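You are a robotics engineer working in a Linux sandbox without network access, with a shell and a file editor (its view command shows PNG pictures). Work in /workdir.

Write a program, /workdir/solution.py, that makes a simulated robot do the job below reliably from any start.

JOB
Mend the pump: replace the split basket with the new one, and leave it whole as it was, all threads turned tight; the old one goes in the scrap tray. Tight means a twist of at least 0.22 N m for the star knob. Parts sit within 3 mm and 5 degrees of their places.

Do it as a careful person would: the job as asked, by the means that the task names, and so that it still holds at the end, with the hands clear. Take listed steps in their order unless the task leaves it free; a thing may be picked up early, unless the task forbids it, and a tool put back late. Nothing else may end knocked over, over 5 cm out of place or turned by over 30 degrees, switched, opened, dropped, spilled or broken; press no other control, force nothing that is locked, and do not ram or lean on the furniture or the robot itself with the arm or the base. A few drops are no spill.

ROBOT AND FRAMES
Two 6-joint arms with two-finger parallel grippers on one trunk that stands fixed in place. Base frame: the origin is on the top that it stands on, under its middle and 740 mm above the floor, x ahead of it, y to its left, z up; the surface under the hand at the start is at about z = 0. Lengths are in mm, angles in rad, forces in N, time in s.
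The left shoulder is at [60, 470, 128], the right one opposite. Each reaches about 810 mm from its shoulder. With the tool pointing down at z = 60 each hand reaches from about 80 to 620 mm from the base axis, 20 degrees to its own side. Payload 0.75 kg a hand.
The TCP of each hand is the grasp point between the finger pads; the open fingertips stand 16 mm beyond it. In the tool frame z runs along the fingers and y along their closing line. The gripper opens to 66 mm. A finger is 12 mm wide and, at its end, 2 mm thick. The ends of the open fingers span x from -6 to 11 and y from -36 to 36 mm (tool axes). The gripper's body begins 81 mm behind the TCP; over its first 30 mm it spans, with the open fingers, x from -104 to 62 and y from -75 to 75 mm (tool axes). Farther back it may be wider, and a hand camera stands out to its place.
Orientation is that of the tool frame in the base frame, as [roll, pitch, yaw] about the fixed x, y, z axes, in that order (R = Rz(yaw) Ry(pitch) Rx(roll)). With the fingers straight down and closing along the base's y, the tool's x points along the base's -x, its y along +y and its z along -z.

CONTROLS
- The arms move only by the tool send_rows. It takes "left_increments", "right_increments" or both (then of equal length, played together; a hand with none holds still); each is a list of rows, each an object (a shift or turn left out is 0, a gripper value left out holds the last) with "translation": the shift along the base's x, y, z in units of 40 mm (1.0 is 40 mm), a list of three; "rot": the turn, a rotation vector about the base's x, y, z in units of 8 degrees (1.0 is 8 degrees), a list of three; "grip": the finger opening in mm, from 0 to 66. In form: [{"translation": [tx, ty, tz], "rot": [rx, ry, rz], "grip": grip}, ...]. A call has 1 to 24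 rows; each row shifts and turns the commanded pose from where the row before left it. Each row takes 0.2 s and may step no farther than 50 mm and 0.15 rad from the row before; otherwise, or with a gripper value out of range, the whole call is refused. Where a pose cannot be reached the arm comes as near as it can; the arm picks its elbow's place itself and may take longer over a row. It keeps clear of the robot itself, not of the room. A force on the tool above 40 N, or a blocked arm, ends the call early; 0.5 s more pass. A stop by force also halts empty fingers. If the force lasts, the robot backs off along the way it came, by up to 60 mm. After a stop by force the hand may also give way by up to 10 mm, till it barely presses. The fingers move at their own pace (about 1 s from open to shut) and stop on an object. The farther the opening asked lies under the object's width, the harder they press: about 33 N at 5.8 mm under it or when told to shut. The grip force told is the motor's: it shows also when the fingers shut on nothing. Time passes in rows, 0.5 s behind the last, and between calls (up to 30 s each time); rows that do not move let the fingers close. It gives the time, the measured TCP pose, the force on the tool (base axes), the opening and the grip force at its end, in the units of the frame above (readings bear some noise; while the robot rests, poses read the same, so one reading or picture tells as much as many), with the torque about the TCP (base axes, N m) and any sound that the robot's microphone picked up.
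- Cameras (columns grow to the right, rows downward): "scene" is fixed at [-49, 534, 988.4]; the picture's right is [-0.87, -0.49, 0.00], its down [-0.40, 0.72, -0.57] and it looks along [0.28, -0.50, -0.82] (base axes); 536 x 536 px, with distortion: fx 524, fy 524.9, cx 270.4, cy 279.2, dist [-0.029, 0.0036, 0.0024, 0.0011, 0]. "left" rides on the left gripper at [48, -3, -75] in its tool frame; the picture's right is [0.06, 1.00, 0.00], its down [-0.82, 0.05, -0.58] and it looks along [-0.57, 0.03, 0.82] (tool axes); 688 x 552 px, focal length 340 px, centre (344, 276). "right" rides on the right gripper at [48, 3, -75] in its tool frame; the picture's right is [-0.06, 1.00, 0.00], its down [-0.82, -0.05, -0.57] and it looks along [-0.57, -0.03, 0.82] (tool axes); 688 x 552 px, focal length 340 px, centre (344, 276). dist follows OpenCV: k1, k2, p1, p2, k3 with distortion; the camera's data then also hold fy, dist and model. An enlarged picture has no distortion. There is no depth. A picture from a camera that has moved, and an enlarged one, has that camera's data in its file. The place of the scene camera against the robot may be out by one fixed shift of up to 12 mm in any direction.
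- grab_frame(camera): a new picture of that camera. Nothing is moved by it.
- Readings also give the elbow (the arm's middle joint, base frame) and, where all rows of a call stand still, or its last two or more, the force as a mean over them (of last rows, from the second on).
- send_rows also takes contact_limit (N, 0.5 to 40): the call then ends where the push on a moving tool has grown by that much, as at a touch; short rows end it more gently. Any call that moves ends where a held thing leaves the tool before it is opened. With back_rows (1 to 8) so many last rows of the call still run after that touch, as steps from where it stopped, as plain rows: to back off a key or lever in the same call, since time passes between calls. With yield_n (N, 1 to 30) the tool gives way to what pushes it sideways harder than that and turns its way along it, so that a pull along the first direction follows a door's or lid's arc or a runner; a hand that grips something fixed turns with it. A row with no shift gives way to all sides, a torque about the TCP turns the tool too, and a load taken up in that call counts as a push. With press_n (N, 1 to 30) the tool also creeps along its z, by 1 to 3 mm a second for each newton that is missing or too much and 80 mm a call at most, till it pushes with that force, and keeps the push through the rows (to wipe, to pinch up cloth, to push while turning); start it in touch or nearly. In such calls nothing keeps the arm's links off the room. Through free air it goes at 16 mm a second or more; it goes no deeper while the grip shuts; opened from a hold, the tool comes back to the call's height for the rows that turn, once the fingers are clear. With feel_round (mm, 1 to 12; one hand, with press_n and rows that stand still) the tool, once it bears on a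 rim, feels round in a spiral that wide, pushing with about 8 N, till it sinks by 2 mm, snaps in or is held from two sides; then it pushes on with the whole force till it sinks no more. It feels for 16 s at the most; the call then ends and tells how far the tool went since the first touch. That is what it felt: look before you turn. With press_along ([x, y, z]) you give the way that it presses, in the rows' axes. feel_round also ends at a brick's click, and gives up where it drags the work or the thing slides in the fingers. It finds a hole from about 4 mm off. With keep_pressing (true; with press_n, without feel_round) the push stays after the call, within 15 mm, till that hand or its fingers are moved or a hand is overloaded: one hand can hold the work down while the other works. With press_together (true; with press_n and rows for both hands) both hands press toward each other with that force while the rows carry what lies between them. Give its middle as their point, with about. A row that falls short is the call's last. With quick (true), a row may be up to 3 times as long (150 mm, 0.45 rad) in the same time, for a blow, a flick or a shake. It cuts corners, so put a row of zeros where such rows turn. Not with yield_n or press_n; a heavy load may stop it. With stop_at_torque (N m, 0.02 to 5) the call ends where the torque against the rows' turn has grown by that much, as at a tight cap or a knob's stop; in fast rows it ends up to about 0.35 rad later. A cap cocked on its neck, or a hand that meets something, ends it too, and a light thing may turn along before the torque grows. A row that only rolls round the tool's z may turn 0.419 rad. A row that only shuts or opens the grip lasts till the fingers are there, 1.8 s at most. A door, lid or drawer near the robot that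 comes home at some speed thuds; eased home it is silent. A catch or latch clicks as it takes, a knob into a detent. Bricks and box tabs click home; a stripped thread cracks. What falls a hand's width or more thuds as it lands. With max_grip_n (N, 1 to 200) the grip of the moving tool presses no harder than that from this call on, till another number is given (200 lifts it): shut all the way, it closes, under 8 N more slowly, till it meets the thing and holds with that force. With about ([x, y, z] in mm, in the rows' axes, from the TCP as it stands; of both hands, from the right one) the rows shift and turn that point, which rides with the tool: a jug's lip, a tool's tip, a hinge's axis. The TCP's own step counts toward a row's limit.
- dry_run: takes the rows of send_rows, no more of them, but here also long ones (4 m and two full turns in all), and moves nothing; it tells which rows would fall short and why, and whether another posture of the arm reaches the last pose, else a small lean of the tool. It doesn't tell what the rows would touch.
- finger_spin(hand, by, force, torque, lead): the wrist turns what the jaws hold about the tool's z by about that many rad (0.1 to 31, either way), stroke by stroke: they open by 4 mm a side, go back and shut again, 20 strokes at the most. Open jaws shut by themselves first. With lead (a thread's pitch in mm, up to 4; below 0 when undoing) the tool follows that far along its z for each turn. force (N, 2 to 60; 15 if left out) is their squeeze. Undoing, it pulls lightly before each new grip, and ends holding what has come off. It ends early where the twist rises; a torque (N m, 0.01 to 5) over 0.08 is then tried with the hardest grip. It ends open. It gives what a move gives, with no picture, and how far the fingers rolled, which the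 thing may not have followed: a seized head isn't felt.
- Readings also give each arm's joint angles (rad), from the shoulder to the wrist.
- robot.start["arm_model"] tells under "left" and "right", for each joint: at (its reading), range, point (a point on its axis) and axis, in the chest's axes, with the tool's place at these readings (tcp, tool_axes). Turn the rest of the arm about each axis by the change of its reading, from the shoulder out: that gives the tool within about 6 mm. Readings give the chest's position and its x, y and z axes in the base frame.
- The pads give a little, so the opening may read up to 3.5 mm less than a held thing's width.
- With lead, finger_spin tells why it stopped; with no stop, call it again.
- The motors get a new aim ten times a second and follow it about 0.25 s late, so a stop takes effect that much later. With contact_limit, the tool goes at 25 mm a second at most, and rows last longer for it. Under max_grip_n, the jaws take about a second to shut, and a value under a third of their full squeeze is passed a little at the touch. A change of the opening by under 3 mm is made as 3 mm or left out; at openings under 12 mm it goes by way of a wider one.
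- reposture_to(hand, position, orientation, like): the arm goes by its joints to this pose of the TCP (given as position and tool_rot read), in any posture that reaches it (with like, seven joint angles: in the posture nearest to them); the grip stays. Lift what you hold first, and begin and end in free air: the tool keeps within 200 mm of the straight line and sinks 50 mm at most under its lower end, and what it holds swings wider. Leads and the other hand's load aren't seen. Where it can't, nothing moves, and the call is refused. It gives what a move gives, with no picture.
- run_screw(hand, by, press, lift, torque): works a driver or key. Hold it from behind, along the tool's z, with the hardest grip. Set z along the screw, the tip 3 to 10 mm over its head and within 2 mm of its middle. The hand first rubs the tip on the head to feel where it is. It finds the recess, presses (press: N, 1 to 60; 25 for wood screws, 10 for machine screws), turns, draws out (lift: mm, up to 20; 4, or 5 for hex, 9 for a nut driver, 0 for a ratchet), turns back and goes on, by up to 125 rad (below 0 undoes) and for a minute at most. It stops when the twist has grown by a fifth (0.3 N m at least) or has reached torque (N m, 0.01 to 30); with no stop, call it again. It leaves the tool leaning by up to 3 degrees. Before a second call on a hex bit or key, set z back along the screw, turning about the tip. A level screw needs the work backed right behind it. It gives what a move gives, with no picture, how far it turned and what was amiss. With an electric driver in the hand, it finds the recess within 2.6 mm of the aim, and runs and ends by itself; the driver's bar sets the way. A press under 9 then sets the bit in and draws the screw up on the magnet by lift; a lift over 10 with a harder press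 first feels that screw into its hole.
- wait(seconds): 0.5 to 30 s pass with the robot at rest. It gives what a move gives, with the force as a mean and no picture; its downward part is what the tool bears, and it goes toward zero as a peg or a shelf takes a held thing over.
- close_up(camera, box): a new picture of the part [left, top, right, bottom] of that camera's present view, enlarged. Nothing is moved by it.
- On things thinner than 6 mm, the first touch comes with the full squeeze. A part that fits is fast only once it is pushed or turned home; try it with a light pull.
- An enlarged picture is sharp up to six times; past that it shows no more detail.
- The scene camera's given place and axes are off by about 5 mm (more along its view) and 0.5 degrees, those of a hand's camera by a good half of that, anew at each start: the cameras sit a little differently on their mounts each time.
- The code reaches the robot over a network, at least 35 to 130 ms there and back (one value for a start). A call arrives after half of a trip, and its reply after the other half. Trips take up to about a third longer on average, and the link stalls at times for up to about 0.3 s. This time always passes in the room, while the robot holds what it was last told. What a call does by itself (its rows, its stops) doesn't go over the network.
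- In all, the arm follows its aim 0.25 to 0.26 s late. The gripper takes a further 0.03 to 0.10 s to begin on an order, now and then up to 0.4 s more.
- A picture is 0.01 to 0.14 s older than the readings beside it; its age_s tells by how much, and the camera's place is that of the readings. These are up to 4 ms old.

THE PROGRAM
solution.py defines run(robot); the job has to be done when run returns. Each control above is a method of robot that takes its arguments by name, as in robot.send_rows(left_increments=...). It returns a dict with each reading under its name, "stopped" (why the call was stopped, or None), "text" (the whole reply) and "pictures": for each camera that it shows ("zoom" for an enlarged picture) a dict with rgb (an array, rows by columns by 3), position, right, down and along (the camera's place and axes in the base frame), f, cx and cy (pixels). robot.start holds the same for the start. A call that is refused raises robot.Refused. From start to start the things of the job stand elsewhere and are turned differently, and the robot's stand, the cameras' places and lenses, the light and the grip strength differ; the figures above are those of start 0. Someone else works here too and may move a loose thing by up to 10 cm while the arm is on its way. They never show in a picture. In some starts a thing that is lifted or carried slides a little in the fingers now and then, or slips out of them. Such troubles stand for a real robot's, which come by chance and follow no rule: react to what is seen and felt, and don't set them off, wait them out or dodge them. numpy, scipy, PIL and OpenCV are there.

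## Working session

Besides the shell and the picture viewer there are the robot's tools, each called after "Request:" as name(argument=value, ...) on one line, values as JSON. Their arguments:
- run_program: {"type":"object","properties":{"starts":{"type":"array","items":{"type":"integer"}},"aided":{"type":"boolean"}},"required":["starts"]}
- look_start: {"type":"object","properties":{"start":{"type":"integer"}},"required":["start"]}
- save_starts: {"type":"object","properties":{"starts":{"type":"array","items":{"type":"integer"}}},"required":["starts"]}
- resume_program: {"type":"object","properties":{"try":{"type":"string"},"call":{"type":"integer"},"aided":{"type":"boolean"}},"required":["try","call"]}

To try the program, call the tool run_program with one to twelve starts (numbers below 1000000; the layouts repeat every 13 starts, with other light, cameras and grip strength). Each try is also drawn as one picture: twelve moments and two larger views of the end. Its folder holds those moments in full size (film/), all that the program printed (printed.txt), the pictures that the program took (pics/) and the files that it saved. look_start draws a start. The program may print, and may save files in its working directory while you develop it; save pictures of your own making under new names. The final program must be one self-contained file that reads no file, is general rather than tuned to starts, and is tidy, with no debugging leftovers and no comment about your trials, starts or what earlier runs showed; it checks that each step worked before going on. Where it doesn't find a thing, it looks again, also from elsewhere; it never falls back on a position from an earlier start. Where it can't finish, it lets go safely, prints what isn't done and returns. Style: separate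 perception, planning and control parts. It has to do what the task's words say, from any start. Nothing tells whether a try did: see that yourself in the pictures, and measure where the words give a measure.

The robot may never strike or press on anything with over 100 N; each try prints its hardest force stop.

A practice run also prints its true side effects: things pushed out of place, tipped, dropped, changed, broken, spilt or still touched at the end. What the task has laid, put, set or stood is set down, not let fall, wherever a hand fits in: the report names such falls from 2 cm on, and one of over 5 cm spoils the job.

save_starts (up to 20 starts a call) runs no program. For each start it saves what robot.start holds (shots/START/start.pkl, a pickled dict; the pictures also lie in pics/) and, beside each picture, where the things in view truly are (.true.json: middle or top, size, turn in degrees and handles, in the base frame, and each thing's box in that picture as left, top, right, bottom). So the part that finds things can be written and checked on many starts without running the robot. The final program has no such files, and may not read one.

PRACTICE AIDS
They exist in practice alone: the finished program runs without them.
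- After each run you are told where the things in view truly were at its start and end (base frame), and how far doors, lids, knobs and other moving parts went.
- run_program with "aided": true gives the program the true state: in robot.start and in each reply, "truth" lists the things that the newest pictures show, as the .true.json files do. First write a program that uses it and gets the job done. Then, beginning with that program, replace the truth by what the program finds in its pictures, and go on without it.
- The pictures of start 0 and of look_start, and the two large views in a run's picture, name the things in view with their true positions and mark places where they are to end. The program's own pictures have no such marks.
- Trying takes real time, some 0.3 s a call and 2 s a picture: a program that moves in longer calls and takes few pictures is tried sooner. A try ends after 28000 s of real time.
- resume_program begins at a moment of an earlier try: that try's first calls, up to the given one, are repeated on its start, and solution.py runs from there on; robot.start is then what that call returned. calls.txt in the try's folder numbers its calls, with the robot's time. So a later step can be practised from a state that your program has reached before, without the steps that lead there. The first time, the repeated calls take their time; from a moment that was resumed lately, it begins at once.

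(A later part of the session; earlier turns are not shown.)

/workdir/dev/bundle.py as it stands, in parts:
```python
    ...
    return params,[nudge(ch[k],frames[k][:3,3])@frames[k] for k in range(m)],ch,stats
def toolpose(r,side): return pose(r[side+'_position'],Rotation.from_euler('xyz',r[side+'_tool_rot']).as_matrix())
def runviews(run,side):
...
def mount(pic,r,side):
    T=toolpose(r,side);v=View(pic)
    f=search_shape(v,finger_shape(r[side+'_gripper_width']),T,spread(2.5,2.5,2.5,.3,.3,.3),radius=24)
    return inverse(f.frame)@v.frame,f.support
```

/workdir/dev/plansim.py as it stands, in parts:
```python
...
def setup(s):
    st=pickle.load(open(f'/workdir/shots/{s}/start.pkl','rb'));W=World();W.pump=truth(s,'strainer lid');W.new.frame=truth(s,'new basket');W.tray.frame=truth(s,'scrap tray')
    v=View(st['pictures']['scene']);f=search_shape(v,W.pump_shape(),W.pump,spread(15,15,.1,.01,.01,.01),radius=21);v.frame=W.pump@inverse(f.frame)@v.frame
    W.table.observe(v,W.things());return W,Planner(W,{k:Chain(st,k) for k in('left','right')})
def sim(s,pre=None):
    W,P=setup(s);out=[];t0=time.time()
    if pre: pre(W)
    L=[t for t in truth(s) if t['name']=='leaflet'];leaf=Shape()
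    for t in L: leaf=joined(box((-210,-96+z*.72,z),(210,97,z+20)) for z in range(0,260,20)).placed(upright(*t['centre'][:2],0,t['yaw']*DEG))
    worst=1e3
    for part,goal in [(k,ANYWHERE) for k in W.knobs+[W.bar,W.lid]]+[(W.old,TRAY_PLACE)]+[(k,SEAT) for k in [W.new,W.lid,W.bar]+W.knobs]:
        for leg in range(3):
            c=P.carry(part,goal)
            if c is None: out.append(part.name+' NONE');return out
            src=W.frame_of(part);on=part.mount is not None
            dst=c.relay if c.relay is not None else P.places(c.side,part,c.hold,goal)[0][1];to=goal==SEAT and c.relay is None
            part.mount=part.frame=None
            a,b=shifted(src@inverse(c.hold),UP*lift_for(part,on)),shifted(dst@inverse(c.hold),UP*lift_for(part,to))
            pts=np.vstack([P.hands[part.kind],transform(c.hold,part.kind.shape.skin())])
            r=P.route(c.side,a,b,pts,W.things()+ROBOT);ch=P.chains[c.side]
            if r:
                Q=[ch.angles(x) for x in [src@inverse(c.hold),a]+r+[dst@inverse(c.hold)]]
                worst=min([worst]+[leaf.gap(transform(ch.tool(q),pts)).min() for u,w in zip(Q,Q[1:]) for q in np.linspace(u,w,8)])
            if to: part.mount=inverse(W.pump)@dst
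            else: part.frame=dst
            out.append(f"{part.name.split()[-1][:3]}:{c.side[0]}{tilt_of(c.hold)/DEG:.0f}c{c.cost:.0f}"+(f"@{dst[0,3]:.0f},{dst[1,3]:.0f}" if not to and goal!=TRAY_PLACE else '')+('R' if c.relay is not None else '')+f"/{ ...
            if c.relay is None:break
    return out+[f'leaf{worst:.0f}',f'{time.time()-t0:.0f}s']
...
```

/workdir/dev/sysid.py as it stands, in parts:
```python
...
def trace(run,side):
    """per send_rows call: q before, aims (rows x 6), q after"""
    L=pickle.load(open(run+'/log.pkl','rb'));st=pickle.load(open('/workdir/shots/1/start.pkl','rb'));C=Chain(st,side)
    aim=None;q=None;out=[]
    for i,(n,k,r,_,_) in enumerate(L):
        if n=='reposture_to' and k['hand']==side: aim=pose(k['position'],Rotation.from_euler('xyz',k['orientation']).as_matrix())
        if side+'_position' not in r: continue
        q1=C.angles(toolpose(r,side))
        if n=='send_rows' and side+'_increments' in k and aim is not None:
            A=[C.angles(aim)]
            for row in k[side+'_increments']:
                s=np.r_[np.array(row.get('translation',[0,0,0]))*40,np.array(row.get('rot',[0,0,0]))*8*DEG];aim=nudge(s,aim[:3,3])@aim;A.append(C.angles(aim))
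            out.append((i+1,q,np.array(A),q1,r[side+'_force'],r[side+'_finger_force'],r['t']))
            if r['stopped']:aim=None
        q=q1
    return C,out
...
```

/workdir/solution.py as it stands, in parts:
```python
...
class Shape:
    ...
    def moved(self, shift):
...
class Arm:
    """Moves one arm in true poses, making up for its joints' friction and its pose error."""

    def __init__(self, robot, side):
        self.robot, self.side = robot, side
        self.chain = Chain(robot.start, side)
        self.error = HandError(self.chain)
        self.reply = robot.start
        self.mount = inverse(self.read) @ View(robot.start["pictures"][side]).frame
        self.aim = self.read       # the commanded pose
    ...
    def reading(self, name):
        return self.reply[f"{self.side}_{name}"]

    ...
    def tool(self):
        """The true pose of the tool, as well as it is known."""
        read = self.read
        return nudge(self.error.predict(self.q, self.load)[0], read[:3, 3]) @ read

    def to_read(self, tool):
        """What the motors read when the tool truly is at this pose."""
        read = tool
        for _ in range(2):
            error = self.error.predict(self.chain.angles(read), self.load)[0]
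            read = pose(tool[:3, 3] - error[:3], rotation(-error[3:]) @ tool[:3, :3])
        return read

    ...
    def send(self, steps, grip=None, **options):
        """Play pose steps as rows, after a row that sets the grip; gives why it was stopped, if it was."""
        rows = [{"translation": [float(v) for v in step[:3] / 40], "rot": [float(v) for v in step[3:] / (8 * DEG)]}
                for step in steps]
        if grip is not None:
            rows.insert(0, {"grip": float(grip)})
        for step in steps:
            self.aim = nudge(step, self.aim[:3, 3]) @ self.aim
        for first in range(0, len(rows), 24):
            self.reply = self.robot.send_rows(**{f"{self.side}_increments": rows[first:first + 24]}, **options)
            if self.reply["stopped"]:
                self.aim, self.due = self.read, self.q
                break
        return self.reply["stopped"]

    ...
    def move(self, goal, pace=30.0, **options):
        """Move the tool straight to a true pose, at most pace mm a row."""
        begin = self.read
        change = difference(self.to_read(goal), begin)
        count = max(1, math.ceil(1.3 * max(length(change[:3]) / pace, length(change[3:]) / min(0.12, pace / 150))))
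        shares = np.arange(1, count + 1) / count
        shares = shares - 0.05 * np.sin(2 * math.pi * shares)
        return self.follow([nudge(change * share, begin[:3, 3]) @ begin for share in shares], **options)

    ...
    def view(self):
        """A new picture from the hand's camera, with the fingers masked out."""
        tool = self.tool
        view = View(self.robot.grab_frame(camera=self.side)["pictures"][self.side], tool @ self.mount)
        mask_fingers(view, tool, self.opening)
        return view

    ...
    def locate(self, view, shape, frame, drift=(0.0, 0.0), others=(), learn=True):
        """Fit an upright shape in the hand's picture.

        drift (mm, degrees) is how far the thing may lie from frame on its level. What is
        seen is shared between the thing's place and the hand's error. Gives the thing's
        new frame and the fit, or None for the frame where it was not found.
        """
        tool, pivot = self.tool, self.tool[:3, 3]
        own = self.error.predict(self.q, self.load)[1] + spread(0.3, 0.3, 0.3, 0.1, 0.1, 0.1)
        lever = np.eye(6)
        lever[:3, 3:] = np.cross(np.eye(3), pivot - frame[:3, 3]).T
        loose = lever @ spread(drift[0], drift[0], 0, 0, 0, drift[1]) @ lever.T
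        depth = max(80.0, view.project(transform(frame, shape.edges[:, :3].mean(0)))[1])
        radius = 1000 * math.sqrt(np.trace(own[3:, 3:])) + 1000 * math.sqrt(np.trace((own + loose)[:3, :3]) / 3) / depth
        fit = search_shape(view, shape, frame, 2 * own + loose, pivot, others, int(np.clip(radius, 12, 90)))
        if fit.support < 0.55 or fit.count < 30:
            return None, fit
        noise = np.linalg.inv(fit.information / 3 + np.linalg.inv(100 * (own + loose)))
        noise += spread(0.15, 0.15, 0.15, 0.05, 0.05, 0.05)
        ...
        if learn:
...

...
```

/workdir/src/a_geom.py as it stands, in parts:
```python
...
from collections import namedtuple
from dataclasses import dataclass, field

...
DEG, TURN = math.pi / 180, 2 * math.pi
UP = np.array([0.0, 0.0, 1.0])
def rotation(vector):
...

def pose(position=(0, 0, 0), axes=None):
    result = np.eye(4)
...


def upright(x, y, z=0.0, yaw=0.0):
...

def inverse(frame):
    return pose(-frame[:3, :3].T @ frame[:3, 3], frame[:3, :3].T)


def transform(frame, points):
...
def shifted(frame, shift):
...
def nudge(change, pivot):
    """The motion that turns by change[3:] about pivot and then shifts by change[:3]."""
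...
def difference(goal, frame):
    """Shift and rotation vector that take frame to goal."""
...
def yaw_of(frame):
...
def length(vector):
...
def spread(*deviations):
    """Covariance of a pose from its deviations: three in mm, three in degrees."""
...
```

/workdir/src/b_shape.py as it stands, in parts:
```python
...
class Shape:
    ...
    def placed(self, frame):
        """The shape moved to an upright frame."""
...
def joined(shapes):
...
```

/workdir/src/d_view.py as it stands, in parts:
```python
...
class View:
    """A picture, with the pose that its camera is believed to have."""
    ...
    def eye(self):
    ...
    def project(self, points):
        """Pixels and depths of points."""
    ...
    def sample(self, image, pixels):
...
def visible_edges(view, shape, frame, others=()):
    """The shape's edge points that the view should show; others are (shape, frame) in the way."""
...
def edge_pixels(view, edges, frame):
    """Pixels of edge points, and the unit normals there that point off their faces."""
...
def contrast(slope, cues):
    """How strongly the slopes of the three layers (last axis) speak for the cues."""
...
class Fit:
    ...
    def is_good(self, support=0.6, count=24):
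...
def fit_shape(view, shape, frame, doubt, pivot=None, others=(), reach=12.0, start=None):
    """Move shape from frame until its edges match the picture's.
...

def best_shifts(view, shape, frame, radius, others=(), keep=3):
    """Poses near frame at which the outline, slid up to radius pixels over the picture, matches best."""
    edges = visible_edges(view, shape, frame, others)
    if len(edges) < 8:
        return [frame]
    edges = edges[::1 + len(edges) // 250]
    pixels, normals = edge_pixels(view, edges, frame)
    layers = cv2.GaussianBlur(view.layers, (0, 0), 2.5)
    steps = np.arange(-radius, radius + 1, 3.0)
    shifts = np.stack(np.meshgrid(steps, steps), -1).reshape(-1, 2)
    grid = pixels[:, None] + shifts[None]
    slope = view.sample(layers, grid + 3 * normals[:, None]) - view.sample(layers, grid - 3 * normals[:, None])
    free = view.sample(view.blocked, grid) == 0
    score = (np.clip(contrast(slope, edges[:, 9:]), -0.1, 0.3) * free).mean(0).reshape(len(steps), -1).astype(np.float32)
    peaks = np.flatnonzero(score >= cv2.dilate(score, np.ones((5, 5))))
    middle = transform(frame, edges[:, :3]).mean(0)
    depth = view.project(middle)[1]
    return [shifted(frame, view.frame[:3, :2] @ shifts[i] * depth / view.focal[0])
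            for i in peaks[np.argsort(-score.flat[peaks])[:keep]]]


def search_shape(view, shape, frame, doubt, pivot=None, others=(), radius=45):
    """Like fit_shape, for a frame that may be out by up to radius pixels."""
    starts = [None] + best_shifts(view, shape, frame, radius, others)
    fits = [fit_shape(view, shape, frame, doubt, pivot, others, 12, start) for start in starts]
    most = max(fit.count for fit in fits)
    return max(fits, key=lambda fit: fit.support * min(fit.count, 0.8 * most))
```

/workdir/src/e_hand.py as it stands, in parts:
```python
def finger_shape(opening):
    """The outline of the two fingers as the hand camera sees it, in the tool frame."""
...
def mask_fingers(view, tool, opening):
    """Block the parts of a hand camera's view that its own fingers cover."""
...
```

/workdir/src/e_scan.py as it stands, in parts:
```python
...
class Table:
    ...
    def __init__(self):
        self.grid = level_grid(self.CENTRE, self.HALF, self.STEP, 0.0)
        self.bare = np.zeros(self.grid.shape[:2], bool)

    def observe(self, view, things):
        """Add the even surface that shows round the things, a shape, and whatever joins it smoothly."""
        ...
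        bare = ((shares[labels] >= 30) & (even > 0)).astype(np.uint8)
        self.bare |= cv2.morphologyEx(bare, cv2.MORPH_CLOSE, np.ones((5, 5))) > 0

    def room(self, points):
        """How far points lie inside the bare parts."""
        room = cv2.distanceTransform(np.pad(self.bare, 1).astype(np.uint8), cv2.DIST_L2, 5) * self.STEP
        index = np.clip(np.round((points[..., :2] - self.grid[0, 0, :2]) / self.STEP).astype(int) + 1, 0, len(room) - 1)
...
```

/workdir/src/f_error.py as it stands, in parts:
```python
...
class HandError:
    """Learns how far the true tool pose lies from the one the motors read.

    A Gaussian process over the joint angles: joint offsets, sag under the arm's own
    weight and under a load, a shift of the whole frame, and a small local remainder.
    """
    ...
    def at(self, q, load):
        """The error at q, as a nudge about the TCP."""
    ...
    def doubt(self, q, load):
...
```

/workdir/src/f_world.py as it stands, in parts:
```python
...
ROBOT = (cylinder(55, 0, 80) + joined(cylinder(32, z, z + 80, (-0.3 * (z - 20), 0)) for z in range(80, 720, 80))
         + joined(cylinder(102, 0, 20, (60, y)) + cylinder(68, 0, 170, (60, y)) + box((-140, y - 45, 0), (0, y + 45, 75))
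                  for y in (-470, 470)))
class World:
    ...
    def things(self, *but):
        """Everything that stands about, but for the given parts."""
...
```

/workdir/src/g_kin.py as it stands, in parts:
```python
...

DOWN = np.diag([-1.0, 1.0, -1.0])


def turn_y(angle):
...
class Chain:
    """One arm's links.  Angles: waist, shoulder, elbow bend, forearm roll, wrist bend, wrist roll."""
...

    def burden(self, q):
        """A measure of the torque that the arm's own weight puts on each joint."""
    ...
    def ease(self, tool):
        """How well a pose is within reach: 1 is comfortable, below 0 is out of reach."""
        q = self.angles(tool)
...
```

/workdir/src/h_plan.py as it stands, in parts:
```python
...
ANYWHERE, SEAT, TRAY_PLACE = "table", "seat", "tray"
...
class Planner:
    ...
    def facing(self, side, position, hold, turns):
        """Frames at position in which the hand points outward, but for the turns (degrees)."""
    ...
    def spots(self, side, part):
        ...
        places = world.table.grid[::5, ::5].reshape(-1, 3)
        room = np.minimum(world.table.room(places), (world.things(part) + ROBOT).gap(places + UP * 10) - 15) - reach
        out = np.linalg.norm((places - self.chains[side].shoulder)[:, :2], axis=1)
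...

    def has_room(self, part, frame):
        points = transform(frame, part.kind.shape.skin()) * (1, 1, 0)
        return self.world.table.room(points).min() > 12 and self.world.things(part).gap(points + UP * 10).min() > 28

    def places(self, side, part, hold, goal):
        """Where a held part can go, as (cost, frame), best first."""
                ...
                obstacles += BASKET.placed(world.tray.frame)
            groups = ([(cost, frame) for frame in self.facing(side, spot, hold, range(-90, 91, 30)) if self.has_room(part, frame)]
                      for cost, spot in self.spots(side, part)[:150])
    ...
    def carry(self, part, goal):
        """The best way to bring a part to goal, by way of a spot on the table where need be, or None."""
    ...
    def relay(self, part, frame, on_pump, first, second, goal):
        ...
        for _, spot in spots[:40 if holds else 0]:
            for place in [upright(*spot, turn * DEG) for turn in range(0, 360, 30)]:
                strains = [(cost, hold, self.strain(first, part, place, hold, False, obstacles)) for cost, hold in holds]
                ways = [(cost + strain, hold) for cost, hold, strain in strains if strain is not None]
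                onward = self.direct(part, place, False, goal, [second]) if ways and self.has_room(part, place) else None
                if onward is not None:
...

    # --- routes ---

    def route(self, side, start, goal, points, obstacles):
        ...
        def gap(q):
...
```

```bash
cd /workdir; python - <<'EOF'
p='/workdir/src/c_parts.py';s=open(p).read()
s+="    berth: np.ndarray = None    # the place on the table that is kept for it\n"
open(p,'w').write(s)
p='/workdir/src/f_world.py';s=open(p).read()
s+='''
    def taken(self, part):
        """What leaves no room for a part on the table: the other things and the places kept for them."""
        kept = [other.kind.shape.placed(other.berth) for other in self.parts if other.berth is not None and other is not part]
        return joined([self.things(part), ROBOT] + kept)
'''
open(p,'w').write(s)
p='/workdir/src/h_plan.py';s=open(p).read()
s=s.replace("(world.things(part) + ROBOT).gap(places + UP * 10) - 15)","world.taken(part).gap(places + UP * 10) - 15)")
s=s.replace('''    def has_room(self, part, frame):
        points = transform(frame, part.kind.shape.skin()) * (1, 1, 0)
        return self.world.table.room(points).min() > 12 and self.world.things(part).gap(points + UP * 10).min() > 28
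''','''    def with_room(self, part, frames):
        """Those of the frames at which a part stands on bare table, clear of everything else."""
        skin = part.kind.shape.skin() * (1, 1, 0)
        points = np.array([transform(frame, skin) for frame in frames])
        free = (self.world.table.room(points).min(1) > 12) & (self.world.taken(part).gap(points + UP * 10).min(1) > 28)
        return [frame for frame, is_free in zip(frames, free) if is_free]
''')
s=s.replace("for frame in self.facing(side, spot, hold, range(-90, 91, 30)) if self.has_room(part, frame)]","for frame in self.with_room(part, self.facing(side, spot, hold, range(-90, 91, 30)))]")
s=s.replace("for place in [upright(*spot, turn * DEG) for turn in range(0, 360, 30)]:","for place in self.with_room(part, [upright(*spot, turn * DEG) for turn in range(0, 360, 30)]):").replace(" if ways and self.has_room(part, place) else None"," if ways else None")
s=s.replace('''    # --- routes ---
''','''    def keep_berths(self, parts):
        """Keep a place on the table for each part, the first ones first; tells whether all got one."""
        for part in parts:
            part.berth = None
        for part in parts:
            way = self.carry(part, ANYWHERE)
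            if way is None:
                return False
            part.berth = self.places(way.side, part, way.hold, ANYWHERE)[0][1]
        return True

    # --- routes ---
''')
open(p,'w').write(s)
p='/workdir/src/e_scan.py';s=open(p).read()
s=s.replace('''        self.bare = np.zeros(self.grid.shape[:2], bool)
''','''        self.bare = np.zeros(self.grid.shape[:2], bool)
        self.depth = np.zeros(self.bare.shape)
''').replace('''np.ones((5, 5))) > 0

''','''np.ones((5, 5))) > 0
        self.bare[[0, -1]] = self.bare[:, [0, -1]] = False
        self.depth = cv2.distanceTransform(self.bare.astype(np.uint8), cv2.DIST_L2, 5) * self.STEP

''')
s=s[:s.index("        room = cv2.distanceTransform(np.pad")]+'''        index = np.clip(np.round((points[..., :2] - self.grid[0, 0, :2]) / self.STEP).astype(int), 0, len(self.depth) - 1)
        return self.depth[index[..., 1], index[..., 0]]
'''
open(p,'w').write(s)
p='/workdir/dev/plansim.py';s=open(p).read()
s=s.replace("    worst=1e3\n","    worst=1e3;out.append(str(P.keep_berths([W.lid,W.bar]+W.knobs)))\n");open(p,'w').write(s)
p='/workdir/src/d_view.py';s=open(p).read()
old=s[s.index("def best_shifts("):]
new='''def best_shifts(view, shape, frame, radius, others=(), keep=3):
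    """Poses near frame at which the outline, slid up to radius pixels over the picture, matches best, with scores."""
    edges = visible_edges(view, shape, frame, others)
    if len(edges) < 8:
        return []
    edges = edges[::1 + len(edges) // 250]
    pixels, normals = edge_pixels(view, edges, frame)
    layers = cv2.GaussianBlur(view.layers, (0, 0), 2.5)
    steps = np.arange(-(radius // 3), radius // 3 + 1) * 3.0
    shifts = np.stack(np.meshgrid(steps, steps), -1).reshape(-1, 2)
    grid = pixels[:, None] + shifts[None]
    slope = view.sample(layers, grid + 3 * normals[:, None]) - view.sample(layers, grid - 3 * normals[:, None])
    free = view.sample(view.blocked, grid) == 0
    score = (np.clip(contrast(slope, edges[:, 9:]), -0.1, 0.3) * free).mean(0).reshape(len(steps), -1).astype(np.float32)
    peaks = np.flatnonzero(score >= cv2.dilate(score, np.ones((5, 5))))
    depth = view.project(transform(frame, edges[:, :3]).mean(0))[1]
    return [(score.flat[i], shifted(frame, view.frame[:3, :2] @ shifts[i] * depth / view.focal[0]))
            for i in peaks[np.argsort(-score.flat[peaks])[:keep]]]


def best_of(fits):
    """The fit that explains most, where one that shows little of the shape counts for less."""
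    most = max(fit.count for fit in fits)
    return max(fits, key=lambda fit: fit.support * min(fit.count, 0.8 * most))


def search_shape(view, shape, frame, doubt, pivot=None, others=(), radius=45):
    """Like fit_shape, for a frame that may be out by up to radius pixels and turned in the picture."""
    middle = transform(frame, shape.edges[:, :3].mean(0))
    ray = (middle - view.eye) / length(middle - view.eye)
    turns = min(2, int(math.sqrt(ray @ doubt[3:, 3:] @ ray) / (2 * DEG))) if radius > 24 else 0
    guesses = [guess for turn in range(-turns, turns + 1) for guess in
               best_shifts(view, shape, nudge(np.r_[0, 0, 0, ray * turn * 4.5 * DEG], middle) @ frame, radius, others)]
    starts = [None] + [start for _, start in sorted(guesses, key=lambda guess: -guess[0])[:3 + turns]]
    return best_of([fit_shape(view, shape, frame, doubt, pivot, others, 12, start) for start in starts])
'''
open(p,'w').write(s.replace(old,new))
EOF
cat > src/k_arm.py <<'EOF'


# =============================================================================
# Control: one arm
# =============================================================================


class Mishap(Exception):
    """Something went wrong that another try may put right."""


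class Failure(Exception):
    """The job can't go on."""


class Friction:
    """Learns where each joint comes to rest against its aim.

    A Kalman filter for each joint: an offset, a sag under the arm's weight, and the
    slack by which the joint trails its aim in the direction in which it last moved.
    """

    SIZE = np.array([1.2, 3.0, 2.0, 1.3, 1.5, 1.3]) / 1000   # scatter of a joint's stopping place, rad

    def __init__(self):
        self.state = np.array([[0, 0, 3], [4, 10, 17], [3, 3, 7], [0, 0, 3], [0, 0, 4], [0, 0, 3.5]]) / 1000
        self.doubt = np.array([np.diag((size * np.array([1.5, 1.5, 1.5])) ** 2) for size in self.SIZE])

    @staticmethod
    def terms(burden, way):
        return np.c_[np.ones(6), burden / 500, -way]

    def lag(self, burden, way):
        return (self.state * self.terms(burden, way)).sum(1)

    def learn(self, burden, way, miss, travel):
        self.doubt[:, 0, 0] += self.SIZE ** 2 * (0.15 + min(travel, 1.0))
        self.doubt[:, 2, 2] += self.SIZE ** 2 * 0.02
        for joint in np.flatnonzero(way):
            terms = self.terms(burden, way)[joint]
            shared = self.doubt[joint] @ terms
            gain = shared / (terms @ shared + self.SIZE[joint] ** 2)
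            self.state[joint] += gain * np.clip(miss[joint], -0.015, 0.015)
            self.doubt[joint] -= np.outer(gain, shared)


class Arm:
    """Moves one arm in true poses, making up for its joints' friction and its pose error."""

    def __init__(self, robot, side):
        self.robot, self.side = robot, side
        self.chain = Chain(robot.start, side)
        self.error = HandError(self.chain)
        self.friction = Friction()
        self.reply = robot.start
        self.mount = inverse(self.read) @ View(robot.start["pictures"][side]).frame   # of the camera
        self.mount_known = False
        self.aim = None     # the commanded pose, while it is known
        self.load = 0.0     # weight in the hand, N

    # --- readings ---

    def reading(self, name):
        return self.reply[f"{self.side}_{name}"]

    @property
    def read(self):
        return pose(self.reading("position"), Rotation.from_euler("xyz", self.reading("tool_rot")).as_matrix())

    @property
    def q(self):
        return self.chain.angles(self.read)

    @property
    def opening(self):
        return self.reading("gripper_width")

    @property
    def twist(self):
        """The torque that the hand exerts about its fingers' direction."""
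        return -float(self.read[:3, 2] @ self.reading("torque"))

    @property
    def tool(self):
        """The true pose of the tool, as well as it is known."""
        read = self.read
        return nudge(self.error.at(self.q, self.load), read[:3, 3]) @ read

    def to_read(self, tool):
        """What the motors read when the tool truly is at this pose."""
        read = tool
        for _ in range(3):
            error = self.error.at(self.chain.angles(read), self.load)
            read = pose(tool[:3, 3] - error[:3], rotation(-error[3:]) @ tool[:3, :3])
        return read

    # --- commands ---

    def send(self, steps, grip=None, **options):
        """Play pose steps as rows, after a row that sets the grip; tells whether a torque limit ended them."""
        rows = [{"translation": [float(v) for v in step[:3] / 40], "rot": [float(v) for v in step[3:] / (8 * DEG)]}
                for step in steps]
        if grip is not None:
            rows.insert(0, {"grip": float(grip)})
        for step in steps:
            self.aim = nudge(step, self.aim[:3, 3]) @ self.aim
        for first in range(0, len(rows), 24):
            self.reply = self.robot.send_rows(**{f"{self.side}_increments": rows[first:first + 24]}, **options)
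            stopped, short = self.reply["stopped"], any("out of reach" in key for key in self.reply)
            if stopped or short:
                self.aim = None
                if stopped and "stop_at_torque" in options and "torque" in stopped:
                    return True
                raise Mishap(stopped or f"the {self.side} arm fell short")
        return False

    def sync(self):
        """Give the arm an absolute aim where it is, if its commanded pose is not known."""
        if self.aim is None:
            self.aim = self.chain.tool(self.q - self.friction.lag(self.chain.burden(self.q), np.zeros(6)))
            angles = Rotation.from_matrix(self.aim[:3, :3]).as_euler("xyz")
            with suppress(self.robot.Refused):
                self.reply = self.robot.reposture_to(hand=self.side, position=self.aim[:3, 3].tolist(),
                                                     orientation=angles.tolist(), like=list(self.reading("joint angles")))

    def drive(self, postures, free=True):
        """Go through joint angles, one set a row, each joint's aim leading it by its slack.

        The lead is taken out at the end, or the joints would creep on. In free air
        their friction is learnt from where they end.
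        """
        self.sync()
        begin = due = self.q
        aims, way = [], np.zeros(6)
        for wanted in postures:
            moves = np.abs(wanted - due) > 0.0006
            way, due = np.where(moves, np.sign(wanted - due), way), np.where(moves, wanted, due)
            aims.append(due - self.friction.lag(self.chain.burden(due), way))
        burden, before, steps = self.chain.burden(due), self.aim, []
        for aim in aims + aims[-1:] + [due - self.friction.lag(burden, np.zeros(6))]:
            after = self.chain.tool(self.chain.allowed(aim))
            step = difference(after, before)
            parts = math.ceil(max(length(step[:3]) / 48, length(step[3:]) / 0.145, 1e-9))
            steps += [step / parts] * parts
            before = after
        self.send(steps)
        if free and np.abs(self.q - due).max() > 0.04:
            self.aim = None
        elif free:
            self.friction.learn(burden, way, self.q - due, length((due - begin)[1:3]))

    @staticmethod
    def shares(change, pace):
        """How far along a move each row ends, with a soft start and stop."""
        count = max(1, math.ceil(1.3 * max(length(change[:3]) / pace, length(change[3:]) / min(0.14, pace / 150))))
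        shares = np.arange(1, count + 1) / count
        return shares - 0.05 * np.sin(TURN * shares)

    def glide(self, goal, pace=12.0, free=True):
        """Move the tool straight to a true pose, at most pace mm a row."""
        begin = self.read
        change = difference(self.to_read(goal), begin)
        self.drive([self.chain.angles(nudge(change * share, begin[:3, 3]) @ begin) for share in self.shares(change, pace)], free)

    def sweep(self, goals, pace=38.0):
        """Go by the joints through true poses."""
        postures = [self.q]
        for goal in goals:
            begin, end = postures[-1], self.chain.angles(self.to_read(goal))
            change = self.chain.jacobian((begin + end) / 2) @ (end - begin)
            postures += [begin + (end - begin) * share for share in self.shares(change, pace)]
        self.drive(postures[1:])

    def trim(self, goal, point=(0, 0, 0), free=True):
        """Make a small move to a true pose, with most care for a point of the tool.

        A big joint that has little to do stays put and the wrist makes up for it.
        """
        q = self.q
        wanted = self.chain.angles(self.to_read(goal)) - q
        held = np.abs(wanted) < [0.003, 0.004, 0.003, 0, 0, 0]
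        jacobian = self.chain.jacobian(q)
        jacobian[:3] += np.cross(jacobian[3:].T, goal[:3, :3] @ point).T
        jacobian *= np.array([1, 1, 0.3, 50, 50, 90])[:, None]
        change = np.zeros(6)
        change[~held] = np.linalg.lstsq(jacobian[:, ~held], jacobian @ wanted, rcond=0.02)[0]
        self.drive([q + change / 2, q + change], free)

    def is_at(self, goal, within, point=(0, 0, 0)):
        """Whether a point of the tool is within so many mm of its place sideways, and the rest near enough."""
        tool = self.tool
        miss, turn = transform(goal, point) - transform(tool, point), difference(goal, tool)[3:]
        return (length(miss[:2]) < within and abs(miss[2]) < within + 1.2
                and abs(turn[2]) < within / 90 and length(turn[:2]) < (0.6 + within / 2) * DEG)

    def settle(self, goal, within=1.0, point=(0, 0, 0), tries=6):
        """Creep up to a true pose."""
        for _ in range(tries):
            if self.is_at(goal, within, point):
                return
            if length(goal[:3, 3] - self.tool[:3, 3]) > 8:
                self.glide(goal)
            else:
                self.trim(goal, point)

    def relax(self):
        """Stop pressing."""
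        self.drive([self.q], free=False)

    def roll(self, angle, pace=0.41, **options):
        """Turn the wrist alone about the tool's z; tells whether a torque limit ended that."""
        self.sync()
        count = max(1, math.ceil(abs(angle) / pace))
        return self.send([np.r_[0, 0, 0, self.aim[:3, 2] * angle / count]] * count, **options)

    def grip(self, opening, force=200):
        self.send([], grip=opening, max_grip_n=force)
        return self.opening

    # --- camera ---

    def view(self):
        """A new picture from the hand's camera, with the fingers masked out."""
        picture = self.robot.grab_frame(camera=self.side)["pictures"][self.side]
        if not self.mount_known and self.opening > 45 and not self.load:
            self.calibrate(picture)
        tool = self.tool
        view = View(picture, tool @ self.mount)
        mask_fingers(view, tool, self.opening)
        return view

    def calibrate(self, picture):
        """Find how the camera sits on the hand from the outline of the open fingers."""
        fit = search_shape(View(picture, self.mount), finger_shape(self.opening), np.eye(4),
                           spread(2.5, 2.5, 2.5, 0.3, 0.3, 0.3), radius=24)
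        if fit.support > 0.6:
            self.mount, self.mount_known = inverse(fit.frame) @ self.mount, fit.support > 0.88

    def match(self, view, shape, frame, drift, others=()):
        """Fit an upright shape in the hand's picture.

        drift (mm, degrees) is how far the thing may lie from frame on its level. Gives the
        fit and the covariances of the hand's error and of the drift, about the TCP.
        """
        pivot = self.tool[:3, 3]
        own = self.error.doubt(self.q, self.load) + spread(0.3, 0.3, 0.3, 0.1, 0.1, 0.1)
        lever = np.eye(6)
        lever[:3, 3:] = np.cross(np.eye(3), pivot - frame[:3, 3]).T
        loose = lever @ spread(drift[0], drift[0], 0, 0, 0, drift[1]) @ lever.T
        depth = max(80.0, view.project(transform(frame, shape.edges[:, :3].mean(0)))[1])
        radius = 1000 * math.sqrt(np.trace(own[3:, 3:])) + 1000 * math.sqrt(np.trace((own + loose)[:3, :3]) / 3) / depth
        return search_shape(view, shape, frame, 2 * own + loose, pivot, others, int(np.clip(radius, 9, 120))), own, loose

    def locate(self, view, shape, frame, drift, others=()):
        """The frame of an upright shape in the hand's picture, or None where it isn't within the drift.

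        What is seen is shared between the thing's place and the hand's error, and the
        view's own pose is corrected.
        """
        tool = self.tool
        fit, own, loose = self.match(view, shape, frame, drift, others)
        if not fit.is_good(0.55):
            return None
        noise = np.linalg.inv(fit.information / 3 + np.linalg.inv(100 * (own + loose))) + spread(0.15, 0.15, 0.15, 0.05, 0.05, 0.05)
        seen = difference(fit.frame @ inverse(frame) @ tool, tool)
        share = np.linalg.solve(own + loose + noise, seen)
        if seen @ share > 40:
            return None
        self.error.learn(self.q, self.load, difference(frame @ inverse(fit.frame) @ tool, self.read), noise + loose)
        view.frame = self.tool @ self.mount
        return levelled(nudge(loose @ share, tool[:3, 3]) @ frame, frame[2, 3])
EOF
python - <<'EOF'
p='/workdir/src/a_geom.py';s=open(p).read()
s=s.replace("from dataclasses","from contextlib import suppress\nfrom dataclasses").replace('''def inverse(frame):''','''def levelled(frame, z):
    """The upright frame at height z over or under frame."""
    return upright(frame[0, 3], frame[1, 3], z, yaw_of(frame))


def inverse(frame):''');open(p,'w').write(s)
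p='/workdir/src/g_kin.py';s=open(p).read()
s=s.replace('''    def burden(''','''    def allowed(self, q):
        """The nearest angles that are safely inside the joints' ranges."""
        return np.clip(q, np.maximum(self.low + 0.015, [-4, -4, 0.12, -4, -4, -4]), self.high - 0.015)

    def burden(''').replace("DOWN = np.diag([-1.0, 1.0, -1.0])\n","DOWN = np.diag([-1.0, 1.0, -1.0])\nOPEN = 66.0\n");open(p,'w').write(s)
EOF
python dev/plansim.py 1 2 & python dev/plansim.py 12 8; wait
```

```text
12 False kno:l0c11@-40,200/3 kno:l0c13@520,160/2 clamp bar NONE
1 True kno:l0c8@480,200/2 kno:l0c9@420,360/2 clamp bar NONE
2 False kno:r4c23@60,-140/3 kno:r14c49@120,-80/2 clamp bar NONE
8 True kno:r18c51@500,-420/2 kno:r4c22@340,-480/2 bar:l16c34@100,100/2 lid:l18c23@-80,180/3 bas:l25c21/2 bas:r20c32/3 lid:l16c17/3 bar:l16c30/2 kno:r18c48/2 kno:r4c16/2 leaf81 14s
```

```bash
cd /workdir && ls -la . src dev tools && cat mk.sh last.sh && wc -l src/* dev/*.py
```

```text
.:
total 92
drwxr-xr-x  9 agent agent  4096 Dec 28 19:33 .
drwxr-xr-x 22 root  root   4096 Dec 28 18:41 ..
drwxr-xr-x  2 agent agent  4096 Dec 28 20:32 dev
-rwxr-xr-x  1 agent agent    42 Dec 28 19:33 last.sh
-rwxr-xr-x  1 agent agent    87 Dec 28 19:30 mk.sh
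drwxr-xr-x  2 agent agent  4096 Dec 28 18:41 pics
drwxr-xr-x 13 agent agent  4096 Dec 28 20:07 runs
drwxr-xr-x 23 agent agent  4096 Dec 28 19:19 shots
-rw-r--r--  1 agent agent 42290 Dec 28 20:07 solution.py
drwxr-xr-x  2 agent agent  4096 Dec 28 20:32 src
drwxr-xr-x  3 agent agent  4096 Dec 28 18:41 start0
drwxr-xr-x  2 agent agent  4096 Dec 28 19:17 tools

dev:
total 88
drwxr-xr-x 2 agent agent 4096 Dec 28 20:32 .
drwxr-xr-x 9 agent agent 4096 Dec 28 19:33 ..
-rw-r--r-- 1 agent agent 3114 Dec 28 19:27 bundle.py
-rw-r--r-- 1 agent agent 1627 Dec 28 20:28 dbg.py
-rw-r--r-- 1 agent agent  689 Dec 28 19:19 e1.py
-rw-r--r-- 1 agent agent  819 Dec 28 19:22 e2.py
-rw-r--r-- 1 agent agent  828 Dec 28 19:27 e3.py
-rw-r--r-- 1 agent agent 1179 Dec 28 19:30 e4.py
-rw-r--r-- 1 agent agent 2293 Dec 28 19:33 e5.py
-rw-r--r-- 1 agent agent 1367 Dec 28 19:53 e6.py
-rw-r--r-- 1 agent agent 1209 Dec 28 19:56 e7.py
-rw-r--r-- 1 agent agent 1425 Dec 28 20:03 e8.py
-rw-r--r-- 1 agent agent 5101 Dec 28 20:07 e9.py
-rw-r--r-- 1 agent agent  156 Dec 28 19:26 env.py
-rw-r--r-- 1 agent agent 1258 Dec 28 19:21 kin.py
-rw-r--r-- 1 agent agent  324 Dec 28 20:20 ld.py
-rw-r--r-- 1 agent agent 2379 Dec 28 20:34 plansim.py
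-rw-r--r-- 1 agent agent 1231 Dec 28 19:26 pm.py
-rw-r--r-- 1 agent agent 1256 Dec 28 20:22 sysid.py
-rw-r--r-- 1 agent agent 2191 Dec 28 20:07 x.py
-rw-r--r-- 1 agent agent 2382 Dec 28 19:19 xlib.py

src:
total 88
drwxr-xr-x 2 agent agent  4096 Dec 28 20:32 .
drwxr-xr-x 9 agent agent  4096 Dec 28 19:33 ..
-rw-r--r-- 1 agent agent  2312 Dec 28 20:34 a_geom.py
-rw-r--r-- 1 agent agent  6739 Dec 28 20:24 b_shape.py
-rw-r--r-- 1 agent agent  3831 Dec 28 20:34 c_parts.py
-rw-r--r-- 1 agent agent 10933 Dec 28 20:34 d_view.py
-rw-r--r-- 1 agent agent  1217 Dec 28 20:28 e_hand.py
-rw-r--r-- 1 agent agent  5162 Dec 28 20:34 e_scan.py
-rw-r--r-- 1 agent agent  2504 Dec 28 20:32 f_error.py
-rw-r--r-- 1 agent agent  2583 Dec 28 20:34 f_world.py
-rw-r--r-- 1 agent agent  4084 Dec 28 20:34 g_kin.py
-rw-r--r-- 1 agent agent 14216 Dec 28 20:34 h_plan.py
-rw-r--r-- 1 agent agent 12264 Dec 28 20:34 k_arm.py

tools:
total 12
drwxr-xr-x 2 agent agent 4096 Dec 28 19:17 .
drwxr-xr-x 9 agent agent 4096 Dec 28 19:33 ..
-rw-r--r-- 1 agent agent  539 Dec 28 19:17 mont.py
#!/bin/sh
cd /workdir; cat $(ls src/*.py | grep -v z_main) dev/x.py "$@" > solution.py
#!/bin/sh
ls -d /workdir/runs/* | tail -1
   90 src/a_geom.py
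  150 src/b_shape.py
   72 src/c_parts.py
  210 src/d_view.py
   25 src/e_hand.py
   92 src/e_scan.py
   53 src/f_error.py
   50 src/f_world.py
   89 src/g_kin.py
  281 src/h_plan.py
  271 src/k_arm.py
   54 dev/bundle.py
   28 dev/dbg.py
   19 dev/e1.py
   21 dev/e2.py
   17 dev/e3.py
   21 dev/e4.py
   38 dev/e5.py
   25 dev/e6.py
   22 dev/e7.py
   23 dev/e8.py
   68 dev/e9.py
    3 dev/env.py
   27 dev/kin.py
    7 dev/ld.py
   32 dev/plansim.py
   17 dev/pm.py
   21 dev/sysid.py
   43 dev/x.py
   43 dev/xlib.py
 1912 total
```

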